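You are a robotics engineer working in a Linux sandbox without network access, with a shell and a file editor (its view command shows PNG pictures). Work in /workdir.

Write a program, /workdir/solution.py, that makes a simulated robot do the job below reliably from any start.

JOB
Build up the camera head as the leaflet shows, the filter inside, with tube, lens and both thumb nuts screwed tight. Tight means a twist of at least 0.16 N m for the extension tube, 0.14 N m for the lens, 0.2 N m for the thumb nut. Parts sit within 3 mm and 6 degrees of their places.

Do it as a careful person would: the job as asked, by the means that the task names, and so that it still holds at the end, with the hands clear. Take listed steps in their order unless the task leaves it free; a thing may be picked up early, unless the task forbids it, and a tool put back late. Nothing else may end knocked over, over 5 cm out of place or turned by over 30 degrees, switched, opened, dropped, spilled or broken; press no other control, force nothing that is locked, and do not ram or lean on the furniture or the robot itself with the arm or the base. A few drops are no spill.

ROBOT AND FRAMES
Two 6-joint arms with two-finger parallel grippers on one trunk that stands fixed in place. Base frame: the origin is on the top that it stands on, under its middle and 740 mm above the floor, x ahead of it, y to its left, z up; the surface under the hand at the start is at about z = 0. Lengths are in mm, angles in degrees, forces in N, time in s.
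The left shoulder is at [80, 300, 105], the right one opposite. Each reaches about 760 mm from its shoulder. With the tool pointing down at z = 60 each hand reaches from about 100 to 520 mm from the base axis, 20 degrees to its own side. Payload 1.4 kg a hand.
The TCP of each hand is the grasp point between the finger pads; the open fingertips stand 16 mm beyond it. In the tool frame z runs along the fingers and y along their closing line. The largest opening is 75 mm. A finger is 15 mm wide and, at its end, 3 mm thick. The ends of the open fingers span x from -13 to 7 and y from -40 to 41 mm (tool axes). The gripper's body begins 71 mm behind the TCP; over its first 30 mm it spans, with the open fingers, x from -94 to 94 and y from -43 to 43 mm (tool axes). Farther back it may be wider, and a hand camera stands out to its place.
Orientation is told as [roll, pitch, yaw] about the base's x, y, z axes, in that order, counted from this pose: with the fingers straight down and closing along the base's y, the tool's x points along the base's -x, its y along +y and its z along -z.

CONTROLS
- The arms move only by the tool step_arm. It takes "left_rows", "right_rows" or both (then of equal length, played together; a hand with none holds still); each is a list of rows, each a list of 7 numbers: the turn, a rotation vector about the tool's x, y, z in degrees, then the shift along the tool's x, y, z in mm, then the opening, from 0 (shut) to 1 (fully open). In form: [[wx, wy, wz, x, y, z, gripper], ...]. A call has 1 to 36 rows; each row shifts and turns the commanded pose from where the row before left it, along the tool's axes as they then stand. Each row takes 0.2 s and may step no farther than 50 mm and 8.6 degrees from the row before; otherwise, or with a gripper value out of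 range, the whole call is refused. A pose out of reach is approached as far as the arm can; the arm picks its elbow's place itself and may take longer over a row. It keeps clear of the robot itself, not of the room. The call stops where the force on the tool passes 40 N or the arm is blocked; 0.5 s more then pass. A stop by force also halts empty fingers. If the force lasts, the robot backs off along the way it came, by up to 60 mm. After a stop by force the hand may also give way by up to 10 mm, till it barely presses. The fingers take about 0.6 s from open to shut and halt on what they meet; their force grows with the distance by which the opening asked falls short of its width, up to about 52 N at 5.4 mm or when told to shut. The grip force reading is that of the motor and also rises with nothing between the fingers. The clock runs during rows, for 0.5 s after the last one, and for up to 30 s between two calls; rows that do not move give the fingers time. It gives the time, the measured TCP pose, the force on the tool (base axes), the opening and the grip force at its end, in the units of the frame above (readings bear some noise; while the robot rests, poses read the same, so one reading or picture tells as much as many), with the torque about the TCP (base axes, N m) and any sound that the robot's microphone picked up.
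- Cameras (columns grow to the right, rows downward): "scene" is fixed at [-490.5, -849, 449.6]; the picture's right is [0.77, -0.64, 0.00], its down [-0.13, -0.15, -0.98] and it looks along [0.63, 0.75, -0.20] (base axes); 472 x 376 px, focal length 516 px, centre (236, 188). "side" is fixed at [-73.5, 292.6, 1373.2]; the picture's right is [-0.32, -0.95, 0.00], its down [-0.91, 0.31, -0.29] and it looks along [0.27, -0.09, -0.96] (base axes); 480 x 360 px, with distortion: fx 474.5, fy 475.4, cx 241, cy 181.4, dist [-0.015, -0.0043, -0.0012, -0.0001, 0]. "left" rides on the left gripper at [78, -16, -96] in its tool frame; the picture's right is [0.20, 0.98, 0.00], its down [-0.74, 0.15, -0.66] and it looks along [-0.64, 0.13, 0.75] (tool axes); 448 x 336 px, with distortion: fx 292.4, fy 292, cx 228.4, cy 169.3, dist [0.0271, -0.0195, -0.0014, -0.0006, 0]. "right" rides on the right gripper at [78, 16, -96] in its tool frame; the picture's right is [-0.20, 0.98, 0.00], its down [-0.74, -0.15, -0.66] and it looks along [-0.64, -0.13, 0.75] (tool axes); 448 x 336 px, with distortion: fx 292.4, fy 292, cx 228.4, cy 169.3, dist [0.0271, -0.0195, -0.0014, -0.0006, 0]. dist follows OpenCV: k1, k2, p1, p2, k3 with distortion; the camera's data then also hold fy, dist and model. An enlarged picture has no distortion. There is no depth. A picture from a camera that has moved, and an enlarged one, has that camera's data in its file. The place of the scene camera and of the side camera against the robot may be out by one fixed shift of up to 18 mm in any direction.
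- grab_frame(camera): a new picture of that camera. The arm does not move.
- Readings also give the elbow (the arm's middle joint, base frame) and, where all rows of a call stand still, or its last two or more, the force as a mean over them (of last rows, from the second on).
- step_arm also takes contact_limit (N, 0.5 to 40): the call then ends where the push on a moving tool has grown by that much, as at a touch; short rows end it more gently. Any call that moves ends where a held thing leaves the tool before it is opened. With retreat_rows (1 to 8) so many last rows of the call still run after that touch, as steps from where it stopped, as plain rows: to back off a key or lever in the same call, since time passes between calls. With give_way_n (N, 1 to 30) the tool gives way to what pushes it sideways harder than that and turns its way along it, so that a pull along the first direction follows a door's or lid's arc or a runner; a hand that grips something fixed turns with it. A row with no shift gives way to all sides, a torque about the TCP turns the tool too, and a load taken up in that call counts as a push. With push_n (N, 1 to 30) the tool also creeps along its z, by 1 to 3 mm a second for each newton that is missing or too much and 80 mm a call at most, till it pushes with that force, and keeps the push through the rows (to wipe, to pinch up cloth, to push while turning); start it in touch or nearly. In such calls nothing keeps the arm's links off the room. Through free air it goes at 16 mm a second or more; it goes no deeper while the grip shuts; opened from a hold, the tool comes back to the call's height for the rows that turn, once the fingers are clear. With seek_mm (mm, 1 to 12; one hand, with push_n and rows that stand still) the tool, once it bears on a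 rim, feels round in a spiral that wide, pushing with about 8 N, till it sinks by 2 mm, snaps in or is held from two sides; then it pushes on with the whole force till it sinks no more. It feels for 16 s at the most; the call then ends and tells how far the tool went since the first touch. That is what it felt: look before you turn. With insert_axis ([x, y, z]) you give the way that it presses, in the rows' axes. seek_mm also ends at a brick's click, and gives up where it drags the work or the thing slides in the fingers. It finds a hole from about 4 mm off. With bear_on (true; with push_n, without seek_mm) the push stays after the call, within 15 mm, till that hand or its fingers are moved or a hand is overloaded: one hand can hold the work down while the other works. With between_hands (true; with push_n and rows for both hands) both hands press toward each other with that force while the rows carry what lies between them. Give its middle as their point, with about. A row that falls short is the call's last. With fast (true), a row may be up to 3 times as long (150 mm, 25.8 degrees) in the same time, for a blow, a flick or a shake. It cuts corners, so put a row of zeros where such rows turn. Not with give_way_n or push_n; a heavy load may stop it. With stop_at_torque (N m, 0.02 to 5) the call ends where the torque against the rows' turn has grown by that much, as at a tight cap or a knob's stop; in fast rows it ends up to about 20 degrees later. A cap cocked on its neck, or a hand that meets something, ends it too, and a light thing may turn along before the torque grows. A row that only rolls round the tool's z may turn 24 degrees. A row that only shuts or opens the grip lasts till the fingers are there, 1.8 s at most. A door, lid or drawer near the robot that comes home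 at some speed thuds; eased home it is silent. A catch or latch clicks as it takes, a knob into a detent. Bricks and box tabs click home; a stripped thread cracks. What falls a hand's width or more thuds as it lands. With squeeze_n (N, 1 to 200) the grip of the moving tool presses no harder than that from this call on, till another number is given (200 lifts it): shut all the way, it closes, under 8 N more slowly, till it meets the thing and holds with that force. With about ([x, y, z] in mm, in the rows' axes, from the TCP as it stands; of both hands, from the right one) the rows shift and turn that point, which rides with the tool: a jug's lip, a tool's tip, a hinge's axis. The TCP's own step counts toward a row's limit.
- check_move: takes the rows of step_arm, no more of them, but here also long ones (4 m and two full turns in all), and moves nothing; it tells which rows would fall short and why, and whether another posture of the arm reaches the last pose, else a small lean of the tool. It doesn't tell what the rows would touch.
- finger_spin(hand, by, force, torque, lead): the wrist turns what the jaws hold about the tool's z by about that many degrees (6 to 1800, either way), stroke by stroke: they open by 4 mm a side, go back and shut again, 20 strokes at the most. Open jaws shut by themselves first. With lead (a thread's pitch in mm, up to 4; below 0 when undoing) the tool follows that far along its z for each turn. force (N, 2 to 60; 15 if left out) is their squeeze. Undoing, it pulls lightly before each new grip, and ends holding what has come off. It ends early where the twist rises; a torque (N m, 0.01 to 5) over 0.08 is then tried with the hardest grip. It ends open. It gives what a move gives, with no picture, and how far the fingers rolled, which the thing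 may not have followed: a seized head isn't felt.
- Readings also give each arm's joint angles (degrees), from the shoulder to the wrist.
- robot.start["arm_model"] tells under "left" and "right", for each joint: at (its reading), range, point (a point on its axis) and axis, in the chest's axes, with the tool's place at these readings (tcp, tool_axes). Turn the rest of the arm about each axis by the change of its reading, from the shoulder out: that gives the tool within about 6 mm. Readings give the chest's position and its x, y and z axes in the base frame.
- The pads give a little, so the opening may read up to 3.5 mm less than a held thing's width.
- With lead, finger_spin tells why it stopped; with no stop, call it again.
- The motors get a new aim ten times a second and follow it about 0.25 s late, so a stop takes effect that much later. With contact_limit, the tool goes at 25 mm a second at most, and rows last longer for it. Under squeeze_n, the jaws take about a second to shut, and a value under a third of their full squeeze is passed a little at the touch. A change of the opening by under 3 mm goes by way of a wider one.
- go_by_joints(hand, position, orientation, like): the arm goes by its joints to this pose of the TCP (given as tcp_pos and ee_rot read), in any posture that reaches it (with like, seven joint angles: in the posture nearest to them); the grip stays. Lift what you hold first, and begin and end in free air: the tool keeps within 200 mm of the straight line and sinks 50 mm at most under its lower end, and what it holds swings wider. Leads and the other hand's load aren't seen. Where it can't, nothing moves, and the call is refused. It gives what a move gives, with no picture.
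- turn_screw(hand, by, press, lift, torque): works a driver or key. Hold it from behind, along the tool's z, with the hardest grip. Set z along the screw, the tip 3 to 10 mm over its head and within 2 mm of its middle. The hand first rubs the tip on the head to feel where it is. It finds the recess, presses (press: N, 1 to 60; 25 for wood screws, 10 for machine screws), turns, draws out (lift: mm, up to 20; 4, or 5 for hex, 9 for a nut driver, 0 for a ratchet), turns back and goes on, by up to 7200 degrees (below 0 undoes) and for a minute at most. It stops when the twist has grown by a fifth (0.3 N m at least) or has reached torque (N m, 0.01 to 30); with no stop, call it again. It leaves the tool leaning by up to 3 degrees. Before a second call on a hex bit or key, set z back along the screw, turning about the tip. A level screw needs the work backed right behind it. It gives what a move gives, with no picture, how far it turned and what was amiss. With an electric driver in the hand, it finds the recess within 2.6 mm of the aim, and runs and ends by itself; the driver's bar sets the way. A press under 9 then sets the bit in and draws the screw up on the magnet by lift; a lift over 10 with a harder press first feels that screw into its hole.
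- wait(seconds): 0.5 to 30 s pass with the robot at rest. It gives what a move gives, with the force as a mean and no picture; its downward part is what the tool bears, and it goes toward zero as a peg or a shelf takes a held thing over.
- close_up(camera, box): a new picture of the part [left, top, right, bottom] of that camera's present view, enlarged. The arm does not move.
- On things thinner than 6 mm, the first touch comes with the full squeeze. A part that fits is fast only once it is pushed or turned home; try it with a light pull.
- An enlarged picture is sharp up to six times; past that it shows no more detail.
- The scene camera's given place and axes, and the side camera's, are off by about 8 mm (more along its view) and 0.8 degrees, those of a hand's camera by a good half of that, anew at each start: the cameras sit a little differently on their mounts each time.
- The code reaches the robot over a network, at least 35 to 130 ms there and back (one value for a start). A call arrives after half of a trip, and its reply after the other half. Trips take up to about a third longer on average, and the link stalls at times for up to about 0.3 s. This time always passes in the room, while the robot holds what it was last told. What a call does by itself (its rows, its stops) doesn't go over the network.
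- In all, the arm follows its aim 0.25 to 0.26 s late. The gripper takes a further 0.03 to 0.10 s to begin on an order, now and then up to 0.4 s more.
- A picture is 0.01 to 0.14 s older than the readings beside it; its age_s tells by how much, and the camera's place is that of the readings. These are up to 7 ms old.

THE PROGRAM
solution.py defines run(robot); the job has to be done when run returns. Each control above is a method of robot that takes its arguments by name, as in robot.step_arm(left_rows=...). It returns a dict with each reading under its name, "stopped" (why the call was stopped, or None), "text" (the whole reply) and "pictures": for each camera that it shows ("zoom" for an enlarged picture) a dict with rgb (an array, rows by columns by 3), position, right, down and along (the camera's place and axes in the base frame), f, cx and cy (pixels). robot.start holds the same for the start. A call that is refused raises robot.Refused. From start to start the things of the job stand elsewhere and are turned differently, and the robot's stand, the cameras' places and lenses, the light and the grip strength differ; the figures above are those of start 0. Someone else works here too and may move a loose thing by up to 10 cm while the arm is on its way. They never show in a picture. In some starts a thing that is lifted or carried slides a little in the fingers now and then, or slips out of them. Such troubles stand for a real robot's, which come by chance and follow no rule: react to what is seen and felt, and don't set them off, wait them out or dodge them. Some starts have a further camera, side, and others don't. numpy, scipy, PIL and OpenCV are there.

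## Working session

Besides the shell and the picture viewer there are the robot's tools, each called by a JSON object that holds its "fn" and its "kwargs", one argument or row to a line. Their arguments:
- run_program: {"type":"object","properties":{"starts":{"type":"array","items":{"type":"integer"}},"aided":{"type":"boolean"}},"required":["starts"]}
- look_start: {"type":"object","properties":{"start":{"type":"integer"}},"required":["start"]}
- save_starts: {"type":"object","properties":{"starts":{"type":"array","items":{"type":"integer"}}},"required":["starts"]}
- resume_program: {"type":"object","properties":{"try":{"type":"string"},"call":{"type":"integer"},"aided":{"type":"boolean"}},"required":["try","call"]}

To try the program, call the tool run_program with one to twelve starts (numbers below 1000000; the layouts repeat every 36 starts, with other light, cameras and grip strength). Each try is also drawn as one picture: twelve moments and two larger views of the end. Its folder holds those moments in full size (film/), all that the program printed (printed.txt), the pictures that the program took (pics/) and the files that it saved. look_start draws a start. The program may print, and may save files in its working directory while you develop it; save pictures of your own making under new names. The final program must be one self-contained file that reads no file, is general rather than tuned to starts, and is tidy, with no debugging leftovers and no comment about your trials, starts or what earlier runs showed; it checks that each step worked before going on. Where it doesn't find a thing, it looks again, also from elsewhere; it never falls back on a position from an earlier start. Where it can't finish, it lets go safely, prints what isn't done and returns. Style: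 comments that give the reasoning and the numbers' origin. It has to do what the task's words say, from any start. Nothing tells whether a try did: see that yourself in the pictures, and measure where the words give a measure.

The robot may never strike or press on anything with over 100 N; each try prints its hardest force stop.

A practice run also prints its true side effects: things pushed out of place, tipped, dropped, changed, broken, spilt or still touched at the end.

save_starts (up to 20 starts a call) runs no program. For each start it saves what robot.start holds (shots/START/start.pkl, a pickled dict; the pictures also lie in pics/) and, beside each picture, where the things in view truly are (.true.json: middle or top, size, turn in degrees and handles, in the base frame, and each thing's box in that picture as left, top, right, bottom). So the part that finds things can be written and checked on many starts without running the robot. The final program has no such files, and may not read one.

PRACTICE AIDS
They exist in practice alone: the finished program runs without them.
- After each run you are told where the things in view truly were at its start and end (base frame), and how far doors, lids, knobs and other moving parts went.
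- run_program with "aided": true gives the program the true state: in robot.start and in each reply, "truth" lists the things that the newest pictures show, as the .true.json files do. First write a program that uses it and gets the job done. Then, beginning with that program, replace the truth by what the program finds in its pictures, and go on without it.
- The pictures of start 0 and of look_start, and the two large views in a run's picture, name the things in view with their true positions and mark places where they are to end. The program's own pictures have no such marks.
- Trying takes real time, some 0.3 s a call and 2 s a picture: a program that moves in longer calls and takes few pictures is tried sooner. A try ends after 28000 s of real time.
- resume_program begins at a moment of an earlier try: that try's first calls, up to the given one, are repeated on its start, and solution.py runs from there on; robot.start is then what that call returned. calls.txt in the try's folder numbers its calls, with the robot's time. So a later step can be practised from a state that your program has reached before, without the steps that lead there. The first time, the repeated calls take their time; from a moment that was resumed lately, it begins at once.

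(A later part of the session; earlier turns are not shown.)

```bash
cd /workdir && cat src/f_see.py
```

```text
from e_hand import *  #DEV
from dataclasses import dataclass


# ----------------------------------------------------------------------------
# Looking with the hand cameras.
# ----------------------------------------------------------------------------
@dataclass(frozen=True, eq=False)
class Kind:
    name: str
    shape: Shape
    hues: tuple          # range of its colour's hue in degrees; None for black
    width: float         # between the jaws
    grip_height: float   # of the pads on it


RED_FILTER = Kind("filter", FILTER, (-30, 9), 24, 8.5)
EXTENSION_TUBE = Kind("extension tube", TUBE, (30, 66), 42.6, 13)
CAMERA_LENS = Kind("lens", LENS, None, 32, 24)
ORANGE_SPACER = Kind("spacer", SPACER, (7, 30), 14.4, 42)
RING_LIGHT = Kind("ring light", LIGHT, None, 56.6, 11)
THUMB_NUT = Kind("thumb nut", NUT, None, 24.6, 11)

FULL_SIZE, FULL_FOCAL, FULL_CENTRE = np.array([448, 336]), 292.0, np.array([228.0, 169.0])
MAP_STEP = 4.0
MAP = np.stack(np.meshgrid(np.arange(-160, 840, MAP_STEP), np.arange(-760, 780, MAP_STEP)), axis=-1)


class View(Picture):
    """A picture of a hand's camera, enlarged to some points with a border (mm) round them."""

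    def __init__(self, hand, points=None, border=0.0):
        self.hand, self.q, self.belief = hand, hand.q, hand.belief
        self.gripper, self.arms = gripper_shape(hand.gap), hand.bodies()[:2] + hand.other.bodies()
        middle = half = FULL_SIZE / 2
        if points is not None:
            seen = apply(inv(self.camera), points)
            pixels = np.clip(seen[:, :2] / np.maximum(seen[:, 2:], 20) * FULL_FOCAL + FULL_CENTRE, 0, FULL_SIZE)
            extent = np.ptp(pixels, axis=0) + 2 * border * FULL_FOCAL / max(seen[:, 2].mean(), 20)
            half = half * np.clip((extent / FULL_SIZE).max(), 1 / 6, 1)
            middle = np.clip((pixels.min(0) + pixels.max(0)) / 2, half, FULL_SIZE - half)
        box = np.r_[middle - half, middle + half].round().astype(int).tolist()
        super().__init__(hand.cell.call("close_up", camera=hand.name, box=box)["pictures"]["zoom"])

    @property
    def camera(self):
        return self.belief.camera(self.hand.name, self.q)

    def screens(self, ignore):
        """All that can stand in the way of a view, but for the things to ignore."""
        own = Thing(self.gripper, self.belief.tool(self.hand.name, self.q))
        return [own] + self.arms + [thing for thing in self.hand.cell.things if thing not in ignore]

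    def hider(self, thing):
        camera = self.camera
        screens = [(other.shape, inv(other.pose) @ camera) for other in self.screens([thing])]
        return lambda points: np.any([shape.hides(apply(T, points), T[:3, 3], 0.6) for shape, T in screens], axis=0)

    def silhouette(self, things, grow=0):
        mask, to_camera = np.zeros(self.rgb.shape[:2], np.uint8), inv(self.camera)
        for thing in things:
            for piece in thing.shape.pieces:
                points = apply(to_camera @ thing.pose, piece)
                if points[:, 2].min() < 20:   # partly behind the camera: keep what is in front
                    points = np.linspace(points[:, None], points, 12).reshape(-1, 3)
                    points = points[points[:, 2] > 20]
                if len(points):
                    cv2.fillConvexPoly(mask, cv2.convexHull(self.project(points).round().astype(np.int32)), 1)
        return cv2.dilate(mask, np.ones((2 * grow + 1,) * 2, np.uint8)) > 0

    def measure(self, thing, doubt, poses=None, tries=3, level=False, slide=0):
        """Fits a thing that lies within doubt (mm) of its pose, or of one of those given.

        With level, it keeps its height and tilt. Across the view it may be farther off by slide (mm).
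        """
        to_camera, guesses, prior = inv(self.camera), [], None
        for pose in to_camera @ np.array([thing.pose] if poses is None else poses):
            middle = apply(pose, thing.shape.middle)
            distance = np.linalg.norm(middle)
            step = 5 * distance / (thing.shape.reach * self.f)   # share of the distance that makes 5 pixels of size
            n = 0 if level else min(int(doubt / distance / step + 0.5), 3)
            guesses += [shifted(pose, middle * step * k) for k in range(-n, n + 1)]
        if level:
            axes = np.kron(np.eye(2), to_camera[:3, :3])
            prior = to_camera @ thing.pose, axes @ np.diag(np.array([0.1, 0.1, 100, 100, 100, 0.5]) ** -2) @ axes.T
        reach = min((doubt + slide) * self.f / distance, 170)
        return search(thing.shape, self, guesses, reach, self.hider(thing), prior, tries)

    @cached_property
    def blueness(self):
        return (self.smooth[..., 2] - self.smooth[..., 0]) / (self.smooth.sum(axis=2) + 30)

    @cached_property
    def bench(self):
        """Where the blue bench top shows."""
        return self.blueness > max(0.5 * np.percentile(self.blueness, 90), 0.05)

    def coloured(self, kind):
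        """Where the picture has the colour of that kind of part."""
        hue, saturation, value = np.moveaxis(cv2.cvtColor(self.smooth / 255, cv2.COLOR_RGB2HSV), -1, 0)
        if kind.hues is None:
            return value < 0.55 * np.percentile(value[self.bench] if self.bench.any() else value, 70)
        return (wrap(hue) > kind.hues[0]) & (wrap(hue) < kind.hues[1]) & (saturation > 0.36) & (value > 0.08)

    def on_map(self, mask, height, blind):
        """A mask laid on the level plane at that height: 1 in it, -1 outside, 0 where blind or out of view."""
        points = apply(inv(self.camera), np.insert(MAP, 2, height, axis=-1).reshape(-1, 3))
        pixels = self.project(points).clip(-99, 999).reshape(MAP.shape).astype(np.float32)
        return cv2.remap(np.where(blind, 0, 2 * mask - 1).astype(np.float32), pixels, None, cv2.INTER_LINEAR)


def peaks(score, count, apart):
    """The highest places of a map, at least apart (mm) from each other, as (score, row, column)."""
    score, found = score.astype(np.float32), []
    for _ in range(count):
        _, best, _, at = cv2.minMaxLoc(score)
        found.append((best, *at[::-1]))
        cv2.circle(score, at, int(apart / MAP_STEP), -9, -1)
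    return found


def likely_poses(covered, shape, height, yaws, count):
    """Level poses at which the shape's cut at that height covers the bench and leaves it bare all round."""
    n = int((shape.reach + 14) / MAP_STEP)
    grid = np.insert(np.stack(np.meshgrid(*[np.arange(-n, n + 1) * MAP_STEP] * 2), axis=-1), 2, height, axis=-1)
    scores = []
    for yaw in yaws:
        distance = shape.distance(grid @ about(2, yaw))
        inside, border = distance < 0, (distance > 2) & (distance < 14)
        scores.append(cv2.filter2D(covered, -1, inside / inside.sum() - border / border.sum(), borderType=cv2.BORDER_CONSTANT))
    scores = np.array(scores)
    return [(score, frame(about(2, yaws[scores[:, row, column].argmax()]), (*MAP[row, column], 0)))
            for score, row, column in peaks(scores.max(axis=0), count, 30)]


def find_view(hand, points, cost, distances, ignore=(), room=25):
    """The posture of least cost from which the hand's camera sees the points, and that cost.

    cost(q, way) is given the postures and the directions from the points to the camera.
    """
    mount, target = hand.belief.pose((hand.name, "mount")), np.mean(points, axis=0)
    sight = mount[:3, :3] @ unit([0, -0.25, 1])   # above the fingers in the picture
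    pitch, nod, roll, distance = np.array(list(product(range(-10, 111, 12), range(-45, 46, 15), range(-105, 106, 15), distances))).T
    R = about(2, heading(target - FOOT[hand.name])) @ about(1, -pitch) @ about(0, nod) @ about(2, roll) @ TOOL_DOWN
    q = hand.postures(frame(R, target - R @ mount[:3, 3] - distance[:, None] * (R @ sight)))
    usable = (hand.margin(q) > 6) & (q[:, 1] > -50) & (q[:, 2] > 35) & (q[:, 2] < 150)
    q, way, distance = q[usable], -(R @ sight)[usable], distance[usable]
    costs = cost(q, way) + 0.002 * distance + 0.003 * abs(q - hand.q).sum(axis=1) if len(q) else []
    screens = [thing for thing in hand.cell.things + hand.other.bodies() if thing not in ignore]
    for batch in np.array_split(np.argsort(costs), len(q) // 30 + 1):
        for i in batch[hand.clearance(q[batch], WIDEST) > room] if len(batch) else ():
            eye = target + distance[i] * way[i]
            hidden = [s.shape.hides(apply(inv(s.pose), points), apply(inv(s.pose), eye)) for s in screens]
            if np.any(hidden, axis=0).mean() < 0.2:
                return q[i], costs[i]
    return None, np.inf


def elevation(way):
    return np.degrees(np.arcsin(way[..., 2]))


def sight_fingers(hand):
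    """Learns how the camera sits on the hand from the open fingers."""
    def predict():
        return inv(hand.belief.pose((hand.name, "mount")))

    view = View(hand)
    expected, slopes = hand.belief.slopes(predict)
    prior = expected, inv(4 * slopes @ hand.belief.covariance @ slopes.T)
    fit = search(view.gripper, view, [shifted(expected, z * UP) for z in range(-12, 13, 4)], 45, prior=prior)
    return fit.score > 0.55 and hand.belief.learn(predict, fit)


def learn_base(view, fit):
    return fit.score > 0.66 and fit.count > 60 and view.belief.learn(lambda: inv(view.camera) @ view.belief.pose("base"), fit)


def sight_base(hand, doubt=4.0):
    """Learns where the hand is from the camera base, as far as it is in view."""
    base = hand.cell.base
    view = View(hand, apply(base.pose, BASE.corners), doubt + 2)
    poses = [base.pose @ frame(about(2, 3 * k)) for k in range(-int(doubt / 15), int(doubt / 15) + 1)]
    if not learn_base(view, view.measure(base, doubt, poses)):
        return False
    hand.cell.refresh()
    return True


class Survey:
    """Finds the things on the bench."""

    def __init__(self, cell):
        self.cell, self.views = cell, []

    def sweep(self, hand, swings, offset=0):
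        """Pictures from the perch. Shut fingers hide least."""
        hand.travel(PERCH + offset)
        hand.opening = 2
        for swing in swings:
            hand.travel(np.r_[swing, PERCH[1:]] + offset)
            self.views.append(View(hand))
        hand.opening = WIDEST
        hand.park()

    def find_base(self):
        cell, guesses = self.cell, []
        for view in self.views:
            covered = view.on_map(~view.bench, PLATE_TOP, view.silhouette(view.screens(()), 3))
            guesses += [(*guess, view) for guess in likely_poses(covered, BASE, PLATE_TOP - 1, range(0, 180, 10), 3)]
        for _, pose, view in sorted(guesses, key=lambda guess: -guess[0]):
            poses = [pose @ frame(about(2, yaw)) for yaw in range(-12, 13, 4)]
            fit = view.measure(Thing(BASE, pose), 40, poses, tries=5)
            cell.belief.restart("base", pose, [0.01, 0.01, 20, 60, 60, 0.01])
            if learn_base(view, fit):
                cell.base = Thing(BASE, cell.belief.pose("base"))
                cell.things.append(cell.base)
                return True
        return False

    def calibrate(self, hand, count, distances, doubt):
        """Looks at the base with the wrist in postures that differ as much as they can."""
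        done, points = [hand.q], apply(self.cell.base.pose, [(x, 0, 70) for x in (-60, -30, 0, 30, 60)])

        def cost(q, way):
            unlike = np.linalg.norm((q[:, None] - done) * (1.2, 1.5, 1.2, 1, 1, 0.4), axis=-1).min(axis=1)
            return -0.03 * unlike + 0.05 * np.maximum(40 - elevation(way), 0)

        good = 0
        while good < count and len(done) <= 2 * count:
            q, _ = find_view(hand, points, cost, distances, ignore=self.cell.things[3:], room=30)
            if q is None:
                break
            hand.travel(q)
            done.append(q)
            good += sight_base(hand, doubt / (1 + good))
        hand.park()
        return good >= count

    def find_outlined(self, shape, height, yaws, kind=None):
        """Finds a large thing by the patch of bench that it covers, and checks it by its edges."""
        known = [thing for thing in self.cell.things if thing.shape in (BOARD, REST)]
        maps = np.array([view.on_map(~view.bench, height, view.silhouette(view.screens(known), 2)) for view in self.views])
        covered = maps.sum(axis=0) / (abs(maps).sum(axis=0) + 0.3)
        best, best_score = None, 0.5
        for _, pose in likely_poses(covered, shape, height, yaws, 4):
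            thing, fits = Thing(shape, pose, kind), []
            counts = [len(outline(shape, inv(v.camera) @ pose, v, v.hider(thing))[0]) for v in self.views]
            for view in [self.views[i] for i in np.argsort(counts)[::-1][:3] if counts[i] > 20]:
                fits.append(view.measure(thing, 14, level=kind is None))
                if fits[-1].score > 0.6:
                    thing.pose = view.camera @ fits[-1].pose
            score = sum(fit.score * fit.count for fit in fits) / (sum(fit.count for fit in fits) + 10)
            if score > best_score:
                best, best_score = thing, score
        if best:
            self.cell.things.append(best)
        return best

    def map_bench(self):
        for view in self.views:
            learn_base(view, view.measure(self.cell.base, 12))
        self.cell.refresh()
        self.find_outlined(LEAFLET, 4, range(-160, -20, 3))
        for shape in (CARTON, BOARD, REST):
            self.find_outlined(shape, 5, range(0, 180, 5))
        self.find_outlined(LIGHT, 9, range(0, 180, 5), RING_LIGHT)

    def likely_places(self, kind, ignore=()):
        """Where the pictures show a small patch of that kind's colour, the likeliest first."""
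        height, ignore = kind.shape.middle[2], [*ignore, *(t for t in self.cell.things if t.shape is BOARD)]
        maps = np.array([view.on_map(view.coloured(kind), height, view.silhouette(view.screens(ignore), 3)) for view in self.views])
        share = maps.clip(0, 1).sum(axis=0) / (abs(maps).sum(axis=0) + 0.5)
        bare = np.array([view.on_map(view.bench, 0, False) for view in self.views]).max(axis=0) > 0.5
        on_bench = cv2.morphologyEx(bare.astype(np.uint8), cv2.MORPH_CLOSE, np.ones((41, 41), np.uint8))
        in_reach = np.min([np.linalg.norm(MAP - foot[:2], axis=-1) for foot in FOOT.values()], axis=0) < 660
        size = max(kind.width / 3, 6) / MAP_STEP
        score = on_bench * in_reach * (cv2.GaussianBlur(share, (0, 0), size) - 1.3 * cv2.GaussianBlur(share, (0, 0), 10))
        return [np.r_[MAP[row, column], height] for value, row, column in peaks(score, 8, 32) if value > 0.05]

    def inspect(self, kind, place):
        """Looks closely for a part of that kind within some centimetres of a place, standing or lying."""
        def cost(_, way):
            return abs(elevation(way) - 58) / 15

        points = place + np.array(list(product((-12, 12), (-12, 12), (-3, 8))))
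        for hand in sorted(self.cell.hands, key=lambda hand: np.linalg.norm(place - FOOT[hand.name])):
            hand.other.park()
            q, _ = find_view(hand, points, cost, (220, 280, 350))
            if q is not None:
                hand.travel(q)
                return recognise(hand, kind, place)
        return None


def resting_poses(kind, place):
    """The ways a part can lie at a place: upright, upside down, leaning, on its side."""
    turns = [np.eye(3), about(0, 180)] + [about(2, a) @ about(0, 16) for a in range(0, 360, 60)]
    if kind is RING_LIGHT:
        turns = [R @ about(2, a) for R in turns[:2] for a in range(0, 180, 5)]
    else:
        turns += [about(2, a) @ about(0, 90) for a in range(0, 360, 12)]
    lowest = [apply(frame(R), kind.shape.corners)[:, 2].min() for R in turns]
    return [frame(R, np.r_[(place - R @ kind.shape.middle)[:2], 2 - z]) for R, z in zip(turns, lowest)]


def convincing(view, kind, fit):
    """Whether a fit has that kind's edges and colour."""
    thing = Thing(kind.shape, view.camera @ fit.pose, kind)
    patch = view.silhouette([thing]) & ~view.silhouette(view.screens(view.hand.cell.things))
    colour = ~view.bench if kind is RING_LIGHT else view.coloured(kind)
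    return fit.score > 0.5 and fit.count > 30 and patch.any() and colour[patch].mean() > 0.35


def recognise(hand, kind, place, spread=30):
    """The part of that kind that the hand's camera shows near a place, however it lies."""
    view = View(hand, [place], spread + kind.shape.reach)
    # The lens's glass is as large and nearly as dark as a nut, so the two have to compete.
    rivals = [CAMERA_LENS, THUMB_NUT] if kind is THUMB_NUT else [kind]
    fits = {k: view.measure(Thing(k.shape, frame(p=place)), 3, resting_poses(k, place), 8, slide=spread + 15) for k in rivals}
    fit = fits[kind]
    if not convincing(view, kind, fit) or any(convincing(view, k, f) and f.count > fit.count for k, f in fits.items()):
        return None
    thing = Thing(kind.shape, view.camera @ fit.pose, kind)
    if not sight_part(hand, thing, 6):
        return None
    lowest = apply(thing.pose, kind.shape.corners)[:, 2].min()
    over_base = hand.cell.base.distance(thing.middle) < 40
    taken = any(other.kind and other.distance(thing.middle) < 0 for other in hand.cell.things)
    return thing if -9 < lowest < (135 if over_base else 17) and not taken else None


def sight_part(hand, thing, doubt):
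    """Measures a loose part anew; False if it is not within doubt (mm) of where it was."""
    view = View(hand, apply(thing.pose, thing.shape.corners), doubt + 2)
    fit = view.measure(thing, doubt)
    if not convincing(view, thing.kind, fit):
        return False
    thing.pose = view.camera @ fit.pose
    return True
```

```bash
cd /workdir && cat src/g_plan.py src/h_work.py exp/ready.py exp/hook.py build.py ed.py
```

```text
from f_see import *  #DEV


# ----------------------------------------------------------------------------
# Choosing grips. A part is taken across its diameter. The tool may lean about
# the closing line, as the wrist can't hold it upright when it is high or far out.
# ----------------------------------------------------------------------------
PAD = np.array([0.5, 0.0, 12.0])   # middle of the pads just behind the fingertips, in the tool's frame
SPINS = np.arange(0, 360, 10)
LEANS = np.arange(-5, 41, 5)
HOVER = 45.0


def grip(height, spin, lean):
    """The tool's pose in a part's frame, with the pads on its axis at that height."""
    R = about(2, spin) @ about(1, -np.asarray(lean)) @ TOOL_DOWN
    return frame(R, height * UP - R @ PAD)


def ease(hand, tools, lifts, gap, ignore=(), load=None):
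    """How well the hand can stand at each tool pose and at these heights over it; below 0 if it can't.

    Clearance counts up to 12 mm, distance from the joint stops up to 15 degrees.
    """
    flat = tools.reshape(-1, 4, 4)
    q = np.array([hand.postures(shifted(flat, lift * UP)) for lift in lifts])
    margin = np.minimum(hand.margin(q), np.nan_to_num(q[..., 2]) - 22).min(axis=0)   # at 14 degrees the elbow is straight
    room, usable = np.full(len(flat), 12.0), margin > 2
    balls = gripper_balls(hand.name, round(gap))
    usable &= (apply(flat, balls[:, :3])[..., 2] - balls[:, 3] - 0.04 * (FINGER_END - balls[:, 2])).min(axis=1) > 1
    for at_lift in q:
        if usable.any():
            held = load and (load[0], np.broadcast_to(load[1], tools.shape).reshape(-1, 4, 4)[usable])
            room[usable] = np.minimum(room[usable], hand.clearance(at_lift[usable], gap, ignore, held, bench=False))
            usable &= room > 1
    return np.where(usable, np.sqrt(room.clip(0, 12) / 12) + 0.5 * np.sqrt(margin.clip(0, 15) / 15), -9).reshape(tools.shape[:-2])


@dataclass
class Seat:
    """Where a part goes."""
    pose: np.ndarray   # in the camera base's frame
    entry: float       # how far over that pose it first meets its rim or stud
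    mates: list        # what it may touch there


@dataclass
class Plan:
    hand: Hand
    grip: np.ndarray   # the tool in the part's frame
    opening: float
    end: np.ndarray    # the tool's pose where the part is let go
    worth: float


def ease_of_taking(hand, part, grips):
    """For each grip, its ease and the opening to come with; narrower where there's little room."""
    openings = np.minimum(part.kind.width + np.array([16, 8]), WIDEST)
    eases = np.array([ease(hand, part.pose @ grips, (0, 12, 26, HOVER), opening, [part]) - cost
                      for opening, cost in zip(openings, (0, 0.15))])
    return eases.max(axis=0), openings[eases.argmax(axis=0)]


def plan_move(hand, part, goal, lifts, mates=(), liking=None):
    """The best way for that hand to bring an upright part to a pose, from these heights over it."""
    kind = part.kind
    grips = grip(kind.grip_height, SPINS, LEANS[:, None])
    taking, openings = ease_of_taking(hand, part, grips)
    if taking.max() < 0:
        return None
    putting = ease(hand, goal @ grips, lifts, kind.width + 8, [part])
    putting += 0 if liking is None else liking(goal @ grips)
    putting -= 0.008 * abs(LEANS[:, None])
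    worth = taking[:, :, None] + putting[:, None, :]
    if kind is RING_LIGHT:   # it fits two ways round only, and is held best square to its arms
        worth -= 9 * ((SPINS[:, None] - SPINS) % 180 != 0) + 9 * (abs(wrap(SPINS, 180)) > 45) + 0.004 * abs(wrap(SPINS, 180))
    lean, take, put = np.unravel_index(worth.argmax(), worth.shape)
    if worth.max() < 0:
        return None
    return Plan(hand, grips[lean, take], openings[lean, take], goal @ grips[lean, put], worth.max())
from g_plan import *  #DEV


# ----------------------------------------------------------------------------
# Taking, carrying and fitting parts.
# ----------------------------------------------------------------------------
class Lost(Trouble):
    """A part is not where it was."""


def unspun(pose, like):
    """A round part's pose, turned about its own axis to be as near as can be to another."""
    return frame(turn_onto(like[:3, 2], pose[:3, 2]) @ like[:3, :3], pose[:3, 3])


def take(part, plan):
    hand, kind = plan.hand, part.kind

    def look(doubt):
        before = part.pose
        if not sight_part(hand, part, doubt):
            raise Lost(f"the {kind.name} is not where it was")
        if kind is not RING_LIGHT:
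            part.pose = unspun(part.pose, before)
        if angle_between(part.pose[:3, 2], UP) < 3:
            part.pose = turned_about(part.pose, turn_onto(part.pose[:3, 2], UP), apply(part.pose @ plan.grip, PAD))
        return part.pose @ plan.grip

    hand.other.park()
    hand.opening = WIDEST
    hand.travel(hand.postures(shifted(part.pose @ plan.grip, HOVER * UP)))
    tool = look(15)
    above = apply(part.pose, kind.shape.corners)[:, 2].max() + 10 - apply(tool, PAD)[2]
    hand.opening = plan.opening
    hand.line(shifted(tool, above * UP), 2 * GENTLE)
    tool = look(4)
    hand.settle(shifted(tool, above * UP), PAD, 1.5, 2.5)
    hand.line(shifted(tool, UP), GENTLE)
    tool = look(3)
    hand.settle(tool, PAD, 0.8, 0.8)
    hand.set_jaws(0, 25)
    hand.load = part
    hand.belief.restart("held", inv(plan.grip), [2, 2, 2, 1.5, 1.5, 1.5])
    hand.line(shifted(tool, HOVER * UP), 2 * GENTLE)


def sight_load(viewer, holder, doubt=3.0):
    """Learns how the holder's load sits in its fingers."""
    part = holder.load
    view = View(viewer, apply(part.pose, part.shape.corners), doubt + 2)
    fit = view.measure(part, doubt)
    good = convincing(view, part.kind, fit) and view.belief.learn(lambda: inv(view.camera) @ holder.pose @ view.belief.pose("held"), fit)
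    holder.cell.refresh()
    return good
def get_ready(cell):
    for hand in cell.hands:
        hand.glide([hand.q + (0, -3, -16, 6, 0, 0)], CARRYING)
        hand.synchronise()
        hand.glide([np.r_[hand.q[0], -20, 80, 84, 90, 0], PERCH], BRISK)
        note('fingers',sight_fingers(hand),cell.belief[hand.name,'mount'])
    survey=Survey(cell)
    for hand in cell.hands: survey.sweep(hand,(-35,0,35,70))
    note('base',survey.find_base())
    unknown=Thing(Shape(blocks=[(120,-900,0,900,900,110),(400,-900,0,900,900,250)]),frame())
    unknown.shape.hides=lambda p,*a: np.zeros(len(p),bool)
    cell.things.append(unknown)
    for hand in cell.hands: note('cal',survey.calibrate(hand,7,(220,300,400,500),45),cell.belief[hand.name,'zero'],cell.belief[hand.name,'mount'],cell.belief[hand.name,'root'])
    cell.things.remove(unknown)
    survey.map_bench()
    checkpoint('mapped')
    for kind,n in ((EXTENSION_TUBE,1),(ORANGE_SPACER,2),(RED_FILTER,1),(CAMERA_LENS,1),(THUMB_NUT,2)):
        tried=[]
        while sum(t.kind is kind for t in cell.things)<n:
            P=[p for p in survey.likely_places(kind) if all(np.linalg.norm(p-t)>25 for t in tried)]
            note('PLACES',kind.name,[p[:2].tolist() for p in P])
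            if not P: break
            tried.append(P[0]);t=survey.inspect(kind,P[0])
            if t: cell.things.append(t)
    for t in cell.things[3:]: note('THING',_shape_name(t.shape),t.middle,heading(t.pose[:3,0]),angle_between(t.pose[:3,2],UP))
    for h in cell.hands: h.park()
    checkpoint('found')
    return survey
# ---- development hook: records calls, fits and notes
import pickle as _pickle, time as _time, traceback as _tb
np.set_printoptions(precision=2,suppress=True,linewidth=200)
_LOG=[];_TXT=[];_N=[0];_CLOCK=[0];_CELL=[]
def _shape_name(s):
    return next((k for k,v in globals().items() if v is s and k.isupper()),'fingers')
def note(*a):
    _TXT.append(f'[{_N[0]} {_CLOCK[0]:.0f}s] '+' '.join(f'{x:.2f}' if isinstance(x,(float,np.floating)) else str(x) for x in a))
class _Rec:
    def __init__(s,robot): s._r=robot; s.start=robot.start; s.Refused=robot.Refused
    def __getattr__(s,name):
        def f(**k):
            try: r=getattr(s._r,name)(**k)
            except s.Refused as e: note('REFUSED',name,e); raise
            _N[0]+=1;_CLOCK[0]=r.get('clock',_CLOCK[0])
            d={a:b for a,b in r.items() if a!='pictures'}
            d['pictures']={c:{a:b for a,b in p.items() if a!='rgb'}|{'jpg':cv2.imencode('.jpg',np.asarray(p['rgb'])[...,::-1],[cv2.IMWRITE_JPEG_QUALITY,97,cv2.IMWRITE_JPEG_SAMPLING_FACTOR,cv2.IMWRITE_JPEG_SAMPLING_FACTOR_444])[1]} for c,p in r.get('pictures',{}).items()}
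            _LOG.append(dict(n=_N[0],call=name,args=k,reply=d))
            if r.get('stopped'): note('STOPPED',r['stopped'])
            for line in r.get('text','').splitlines():
                if any(w in line.lower() for w in ('sound','heard','thud','crack','click')): note('SOUND',line[:200])
            return r
        return f
def _wrap(cls,name,after):
    old=getattr(cls,name)
    def f(self,*a,**k):
        r=old(self,*a,**k); after(self,r,*a,**k); return r
    setattr(cls,name,f)
def _state(cell):
    b=cell.belief
    return dict(x=b.x.copy(),nominal=dict(b.nominal),things=[(_shape_name(t.shape),t.pose,t.kind and t.kind.name,t.on_base) for t in cell.things],hands=[(h.q,h.gap,h.aim,h.opening,cell.things.index(h.load) if h.load else None) for h in cell.hands])
def _view(self,r,*a,**k):
    self.n=_N[0]; _LOG[-1].update(camera=self.camera,state=_state(self.hand.cell),fits=[]); self.entry=_LOG[-1]
def _measure(self,fit,thing,*a,**k):
    P=self.camera@fit.pose
    self.entry['fits'].append((_shape_name(thing.shape),fit.pose,fit.score,fit.count,fit.information))
    note('   fit',self.n,self.hand.name,_shape_name(thing.shape),fit.score,fit.count,'at',P[:3,3].round(1),'tilt',angle_between(P[:3,2],UP),'moved',(P[:3,3]-thing.pose[:3,3]).round(1))
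_wrap(View,'__init__',_view);_wrap(View,'measure',_measure)
_wrap(Belief,'learn',lambda s,r,*a,**k: _TXT.__setitem__(-1,_TXT[-1]+f' | learn {r} chi {s.last_surprise:.0f}') if _TXT else None)
_wrap(Cell,'__init__',lambda s,r,*a: _CELL.append(s))
def checkpoint(name):
    c=_CELL[-1]; _LOG.append(dict(n=_N[0],call='checkpoint',name=name,state=_state(c)|dict(cov=c.belief.covariance.copy()))); note('CHECKPOINT',name)
def restore(robot,state):
    cell=Cell(robot);b=cell.belief;b.x=state['x'].copy();b.nominal=dict(state['nominal'])
    if 'cov' in state: b.covariance=state['cov'].copy()
    kinds={k.name:k for k in globals().values() if isinstance(k,Kind)}
    cell.things=[]
    for name,pose,kind,on in state['things']:
        t=Thing(globals().get(name,POLE),pose,kinds.get(kind));t.on_base=on;cell.things.append(t)
        if name=='BASE': cell.base=t
    for h,(q,gap,aim,op,load) in zip(cell.hands,state['hands']):
        h.q,h.gap,h.aim,h.opening,h.load=q,gap,aim,op,(cell.things[load] if load is not None else None)
    return cell
def resume(robot,run,name):
    e=[e for e in _pickle.load(open(f'/workdir/runs/{run}/log.pkl','rb')) if e['call']=='checkpoint' and e['name']==name][-1]
    _N[0]=e['n'];return restore(robot,e['state'])
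_run=run
def run(robot):
    t=_time.time();c=_time.process_time();note('begin')
    try: _run(_Rec(robot))
    except Exception: note(_tb.format_exc()); print(_tb.format_exc()[-900:])
    note('end real',_time.time()-t,'cpu',_time.process_time()-c); print(_TXT[-1])
    _pickle.dump(_LOG,open('log.pkl','wb')); open('notes.txt','w').write('\n'.join(_TXT)+'\n')
"""build.py [exp/file.py]  -> solution.py ; without an argument builds the final program"""
import sys,glob,re
dev=sys.argv[1:]
imports=[];body=[]
for f in sorted(glob.glob('/workdir/src/[a-z]_*.py')):
    part=[]
    for line in open(f):
        if re.match(r'from [a-z]_\w+ import \*',line): continue
        if line.rstrip().endswith('#DEV') and not dev: continue
        if re.match(r'(from \S+ )?import ',line): imports.append(line); continue
        part.append(line)
    body.append(''.join(part).strip('\n')+'\n')
froms={};plain=set()
for l in imports:
    m=re.match(r'from (\S+) import (.*)',l)
    if m: froms.setdefault(m[1],set()).update(x.strip() for x in m[2].split(','))
    else: plain.add(l)
F=lambda ms:''.join(f"from {m} import {', '.join(sorted(froms[m]))}\n" for m in sorted(ms))
head=F(m for m in froms if not m.startswith('scipy'))+'\n'+''.join(sorted(plain))+F(m for m in froms if m.startswith('scipy'))
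try: doc=open('/workdir/src/header.txt').read()
except FileNotFoundError: doc=''
text=doc+head+'\n'+'\n\n'.join(body)
if dev: text+=''.join('\n\n'+open(f).read() for f in dev+['/workdir/exp/hook.py'])
open('/workdir/solution.py','w').write(text)
compile(text,'solution.py','exec');print(len(text.splitlines()),'lines')
def rep(f,*pairs):
    p=f if '/' in f else __import__('glob').glob(f'/workdir/src/{f}_*.py')[0]
    s=open(p).read()
    for a,b in zip(pairs[::2],pairs[1::2]):
        if isinstance(a,tuple):
            assert s.count(a[0])==1,(s.count(a[0]),a[0]); i=s.index(a[0]); j=s.index(a[1],i+1) if a[1] else len(s); s=s[:i]+b+s[j:]
        else:
            assert s.count(a)==1,(s.count(a),a); s=s.replace(a,b)
    open(p,'w').write(s)
```

```bash
cd /workdir && cat calparts.py ba.py see.py off.py exp/e7.py t11.py; cat runs/012_start2/printed.txt | tail -5; ls runs/012_start2; head -c 1500 shots/0/*.true.json 2>/dev/null | head -50; ls shots/0 shots/0/pics
```

```text
from off import *
import caldim
for k in ('refine','outline','difference'): setattr(caldim,k,globals()[k])
def filt(d):
    r,h,ro,ri,rb=d
    return Shape(rounds=centred((ri,r,4.5,h),(0,r,0,4.5)),circles=centred((ro,h),(ri,h),(rb,0)),sides=centred((r,0.5,h-.5)))
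def tube(d):
    r,h,ro,ri,zi,rb=d
    return Shape(rounds=centred((ri+1,ro,h-1,h),(ri,ro,6,h-1),(18,ro,0,6)),circles=centred((ro,h),(ri,zi),(rb,0)),sides=centred((r,0.5,h-.5)))
def lens(d):
    r,h,ro,ri,z1,z2,rw,z0,rb,rs,rg,zg,rt=d
    return Shape(rounds=centred((0,rs,0,z0),(0,rb,z0,zg),(ri,ro,zg,h)),circles=centred((ro,h),(ri,h),(rw,z1),(rw,z2),(rb,z0),(rg,zg)),sides=centred((r,z0+4,z1-1.5),(r,z2+1.5,h-7),(rt,h-5,h-.5)))
def spacer(d):
    r,h,ro,ri,zi=d
    return Shape(rounds=centred((ri,r,zi,h-zi),(ri+1,ro,0,h)),circles=centred((ro,h),(ro,0),(ri,h-zi),(ri,zi)),sides=centred((r,0.5,h-.5)))
def nut(d):
    r,h,ro,ri,z0,rh,rb=d
    return Shape(rounds=centred((ri,ro,z0,h),(ri,rh,0,z0)),circles=centred((ro,h),(ri,h),(rb,z0),(rh,0)),sides=centred((r,z0+.5,h-.5),(rh,0.5,z0)))
def light(d):
    r,h,ro,ri,L,W,t,S,rh=d
    lines=[l for s in(-1,1) for z in (0,t) for l in ([(s*27,-W,z),(s*L,-W,z)],[(s*27,W,z),(s*L,W,z)],[(s*L,-W,z),(s*L,W,z)])]
    return Shape(rounds=centred((17,r,0,h-1)),blocks=[(26,-W,0,L,W,t),(-L,-W,0,-26,W,t)],circles=centred((ro,h),(ri,h),(r,0))+[(s*S,0,rh,t) for s in(-1,1)],lines=lines,sides=centred((r,1,14)))
def base(d):
    L,W,zt,zb,S,rs,rt,ztip,rm,zm,rb,zbore,rf,zf,zth=d
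    return Shape(rounds=[(s*S,0,0,rs,zt,ztip-1) for s in(-1,1)]+centred((rb,rm,zt,zbore),(rb+1,rm,zbore,zm),(0,rf,0,zf)),blocks=[(-L,-W,zb,L,W,zt),(-22,-17,zf,22,17,zb)],
      circles=[(s*S,0,rt,ztip) for s in(-1,1)]+[(s*S,0,rs,zth) for s in(-1,1)]+centred((rm,zm),(rb,zbore),(rf,zf),(rm,zt)),sides=[(s*S,0,rs,zt+2,ztip-2.3) for s in(-1,1)],lines=rectangle(-L,-W,L,W,zt,zb))
B={'FILTER':(filt,[12.1,9,12,10.1,12],(1,)),'TUBE':(tube,[21.6,17,21.5,12.6,16,21.5],(2,)),'LENS':(lens,[16,37,15.4,12.8,18.5,20.5,15.7,5,15.4,12.2,11,32,15.5],(1,2)),
 'SPACER':(spacer,[7.4,56,7.3,3.4,1],(1,)),'NUT':(nut,[12.4,15,12.3,3.3,6,6.3,12.3],(2,)),'LIGHT':(light,[28.3,16,27.3,18,67,11,10,56,3.5],(7,)),
 'BASE':(base,[67.78,21.75,50.04,45.94,56,2.94,1.83,130.67,17.85,60.65,12.86,59.7,41.93,3.76,118.14],(2,4))}
if __name__=='__main__':
    D={k:[] for k in B}
    for r in ('012_start9','012_start12','012_start2'):
        L=logof(r);cell=cell_at(L,'found');nf=[e['n'] for e in L if e.get('name')=='found'][0]
        for n,e in shots(L).items():
            if n<=nf or not e['fits']: continue
            f=e['fits'][0];pose=f[1];sh=globals()[f[0]]
            if f[2]<0.45 or f[0] not in sys.argv: continue
            if (e['camera']@pose)[2,2]<0: pose=pose@turned_about(frame(),about(0,180),sh.middle)
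            v=view_of(cell,e);t=min((t for t in cell.things if t.shape is sh),key=lambda t:np.linalg.norm(t.middle-(v.camera@pose)[:3,3]))
            D[f[0]].append((v,pose,v.hider(t)))
    ims=[]
    for k in sys.argv[1:]:
        b,d,fx=B[k];V,P,H=zip(*D[k][::max(1,len(D[k])//30)]);print(k,len(V))
        d,P,sc=caldim.calibrate(b,d,V,P,fixed=fx,hiddens=H,reaches=(8,6,4,3,2,2,1.5,1.2,1.2))
        for i in np.argsort(sc)[[1,len(sc)//2]]: ims.append(draw(V[i],b(d),P[i],(255*(V[i].rgb/255)**0.7).astype(np.uint8)))
    show(ims,cols=5,scale=0.85)
from off import *
from scipy.optimize import least_squares
from layouts import things
TR={'FILTER':'red filter','TUBE':'extension tube','LENS':'lens','SPACER':'spacer','NUT':'thumb nut','LIGHT':'ring light','BOARD':'optics board'}
names=['BASE']+list(TR)
runs=sys.argv[1:];obs=[];cells=[]
for k,r in enumerate(runs):
    L=logof(r);cell=cell_at(L,'found');cells.append(cell);th=things(int(runof(r).split('start')[1])%36)
    nf=[e['n'] for e in L if e.get('name')=='found'][0]
    for n,e in shots(L).items():
        if n>nf: break
        h=e['args']['camera'];q=e['state']['hands'][h=='right'][0];best={}
        for f in e['fits']:
            if f[0] in names and f[2]>max(0.62,best.get(f[0],(0,0,0))[2]): best[f[0]]=f
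        for name,pose,score,count,info in best.values():
            P=cell.belief.camera(h,q)@pose;sh=globals()[name];mid=apply(P,sh.middle);c=None
            if name!='BASE':
                c=min((np.array(t['centre']) for t in th if t['name']==TR[name]),key=lambda c:np.linalg.norm(c-mid))
                if np.linalg.norm(c-mid)>35: continue
                if name=='BOARD':
                    v=view_of(cell,e);f=refine(BOARD,v,pose,v.hider(cell.things[[t.shape for t in cell.things].index(BOARD)]));pose,info=f.pose,f.information
                if abs(c[2]-sh.middle[2])<0.8: c[2]=sh.middle[2]
            C=inv(info+1e-3*np.eye(6))
            if name=='BASE': W=np.linalg.cholesky(inv(C+np.diag([.15]*3+[1.]*3)**2)).T
            else:
                J=np.c_[np.radians(np.cross(np.eye(3),pose[:3,:3]@sh.middle)).T,np.eye(3)];W=np.linalg.cholesky(inv(J@C@J.T+np.eye(3)*1.2**2)).T
            obs.append((k,h,q,name,pose,c,W,n))
print(len(obs))
def res(p,show=False):
    sc=dict(zip(names,1+p[:8]/100));out=[p[:8]/5,p[8:12]/3];
    for k,cell in enumerate(cells):
        b=cell.belief;x=p[12+39*k:12+39*(k+1)];b.x[:]=0;b.x[:18]=x[:18];b.x[24:42]=x[18:36];b.x[50:53]=x[36:];b.x[53]=p[8]
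        out.append(x[:36]/np.array([1,1,.05,8,8,8,1.5,1,1,3,3,3,.4,.4,.4,5,5,5]*2))
        out.append((x[12:18]-M0[k][0])/[.3,.3,.3,.7,.7,.7]);out.append((x[30:36]-M0[k][1])/[.3,.3,.3,.7,.7,.7])
    for k,h,q,name,pose,c,W,n in obs:
        b=cells[k].belief
        T,pl=chain(h,q);rad=np.hypot(*(pl[2]-FOOT[h])[:2])/300
        C=inv(b.camera(h,q+[0,p[9]*rad,p[10]*np.sin(np.radians(q[1]+q[2]-14)),p[11]*np.sin(np.radians(q[1:4].sum())),0,0]));pose=frame(pose,pose[:3,3]*sc[name])
        d=difference(pose,C@b.pose('base')) if name=='BASE' else apply(pose,globals()[name].middle*sc[name])-apply(C,c)
        out.append(W@d)
        if show and np.linalg.norm(W@d)>3: print(k,n,h,name,d)
    return np.concatenate(out)
M0=[[c.belief[h,'mount'].copy() for h in MIRROR] for c in cells]
p=np.r_[np.zeros(12),np.concatenate([np.r_[c.belief.x[:18],c.belief.x[24:42],c.belief.x[50:53]] for c in cells])]
s=least_squares(res,p,loss='soft_l1',max_nfev=12);p=s.x;res(p,True);sd=np.sqrt(np.diag(inv(s.jac.T@s.jac)))
print('rms',np.sqrt(np.mean(s.fun**2)),dict(zip(names,p[:8].round(2).tolist())),'z,sag',p[8:12],sd[:12])
for k in range(len(cells)):
    x=p[12+39*k:12+39*(k+1)];print(x[:12],x[12:18]-M0[k][0]);print(x[18:30],x[30:36]-M0[k][1]);B=cells[k].belief.pose('base');print(B[:3,3],heading(B[:3,0]))
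print(sd[12:24])
"""see.py run n n n ... : pictures with the last (or all with -a) fits drawn; -r raw; -k known things"""
from dv import *
import importlib
M=importlib.import_module(os.path.basename(sorted(glob.glob('/workdir/src/[a-z]_*.py'))[-1])[:-3])
globals().update({k:v for k,v in vars(M).items() if not k.startswith('__')})
def runof(r):
    g=glob.glob(f'/workdir/runs/{r}') or glob.glob(f'/workdir/runs/{r}*');return os.path.basename(g[0])
def picof(e):
    p=dict(list(e['reply']['pictures'].values())[0]);p['rgb']=cv2.imdecode(p['jpg'],1)[...,::-1];return p
def draw(pic,shape,pose,img,col=(0,255,0),spacing=4):
    if not (shape.lines or shape.circles): return img
    _,px,_=outline(shape,pose,pic,None,spacing=spacing)
    for u,v in np.round(px).astype(int): img[v,u]=col
    return img
if __name__=='__main__':
    a=[x for x in sys.argv[1:] if not x.startswith('-')];o=[x for x in sys.argv[1:] if x.startswith('-')]
    L={e['n']:e for e in load(runof(a[0])) if e['call']!='checkpoint' and e['reply']['pictures']}
    N=[]
    for x in a[1:]:
        if ':' in x: lo,hi=map(int,x.split(':'));N+=[n for n in L if lo<=n<=hi]
        else: N.append(int(x))
    ims=[];lab=[]
    for n in N:
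        e=L[n];pic=Picture(picof(e));img=pic.rgb.copy();F=e.get('fits',[])
        if '-b' in o: img=(255*(img/255)**0.55).astype(np.uint8)
        if '-a' not in o and F: F=[max(F,key=lambda f:f[2])]
        if '-k' in o:
            for name,pose,_,_ in e['state']['things']:
                if name in globals(): draw(pic,globals()[name],inv(e['camera'])@pose,img,(255,0,255))
        if '-r' not in o:
            for name,pose,score,count,_ in F: draw(pic,globals()[name],pose,img)
        ims.append(img);lab.append(f"{n} {e['args'].get('camera','')[:1]} "+' '.join(f'{f[0]} {f[2]:.2f}' for f in F[:2]))
    sc=next((float(x[2:]) for x in o if x.startswith('-s')),1.0)
    show(ims,cols=int(4/sc),labels=lab,scale=sc)
"""offline harness: everything of the dev build in this namespace"""
from dv import *
from see import runof,picof,draw
import re
for f in sorted(glob.glob('/workdir/src/[a-z]_*.py')):
    exec(compile(re.sub(r'from [a-z]_\w+ import \*.*','',open(f).read()),f,'exec'))
if 'run' not in globals(): run=None
exec(open('/workdir/exp/hook.py').read())
class Fake:
    Refused=RuntimeError
    def __init__(s): s.start=pickle.load(open('/workdir/shots/0/start.pkl','rb'))
    def close_up(s,**k): return {'pictures':{'zoom':s.next}}
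def logof(r): return load(runof(r))
def cell_at(L,name=None,n=None):
    e=[e for e in L if 'state' in e and (e.get('name')==name if name else e['n']<=n)][-1]
    return restore(Fake(),e['state'])
def view_of(cell,e):
    for h,(q,gap,*_) in zip(cell.hands,e['state']['hands']): h.q,h.gap=q,gap
    cell.robot.next=picof(e);_LOG.append({});_N[0]=e['n']
    return View(cell.hands[e['args']['camera']=='right'])
def shots(L): return {e['n']:e for e in L if e['call']=='close_up'}
def notes(clear=True):
    print('\n'.join(_TXT));_TXT.clear()
shape_name=_shape_name
TXT=_TXT
def run(robot):
    cell=Cell(robot);survey=get_ready(cell)
    seen=set()
    for t in cell.things[3:]:
        if not (t.kind or t is cell.base) or t.shape in seen: continue
        seen.add(t.shape)
        hands=cell.hands if t is cell.base else [min(cell.hands,key=lambda h:np.linalg.norm(t.middle-FOOT[h.name]))]
        for hand in hands:
            hand.other.park();done=[hand.q]
            pts=t.middle+np.array(list(product((-10,10),(-10,10),(-3,6))))
            for el in (75,60,45,45,30,30,18,10)*(2 if t is cell.base else 1):
                def cost(q,way):
                    return abs(elevation(way)-el)/6-0.02*np.linalg.norm((q[:,None]-done)*(1,1,1,1,1,.5),axis=-1).min(axis=1)
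                q,_=find_view(hand,pts,cost,(190,240,300),ignore=[t],room=22)
                if q is None: continue
                try: hand.travel(q)
                except Trouble as e: note(e); continue
                done.append(q)
                sight_base(hand,6) if t is cell.base else sight_part(hand,t,7)
    checkpoint('end')
from off import *
ims=[];lab=[]
for r in ('012_start9','012_start12','012_start2'):
    L=logof(r);nf=[e['n'] for e in L if e.get('name')=='found'][0];best={}
    for n,e in shots(L).items():
        if n<=nf or not e['fits']: continue
        f=e['fits'][0];P=e['camera']@f[1];el=elevation(unit(e['camera'][:3,3]-apply(P,globals()[f[0]].middle)))
        if el<best.get(f[0],(99,))[0]: best[f[0]]=(el,n,e)
    for k in sorted(best):
        el,n,e=best[k];f=e['fits'][0];pic=Picture(picof(e));ims.append((255*(pic.rgb/255)**0.6).astype(np.uint8));lab.append(f'{n} {k} el{el:.0f} {f[2]:.2f}')
show(ims[:14],cols=5,labels=lab,scale=0.85)
Refused: row 1 steps farther than a row can; nothing moved

[271 627s] end real 463.03 cpu 45.76
calls.txt
film
film.png
log.pkl
notes.txt
pics
printed.txt
solution.py
shots/0:
pics
start.pkl

shots/0/pics:
000_left.json
000_left.png
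000_left.true.json
000_right.json
000_right.png
000_right.true.json
000_scene.json
000_scene.png
000_scene.true.json
000_side.json
000_side.png
000_side.true.json
```

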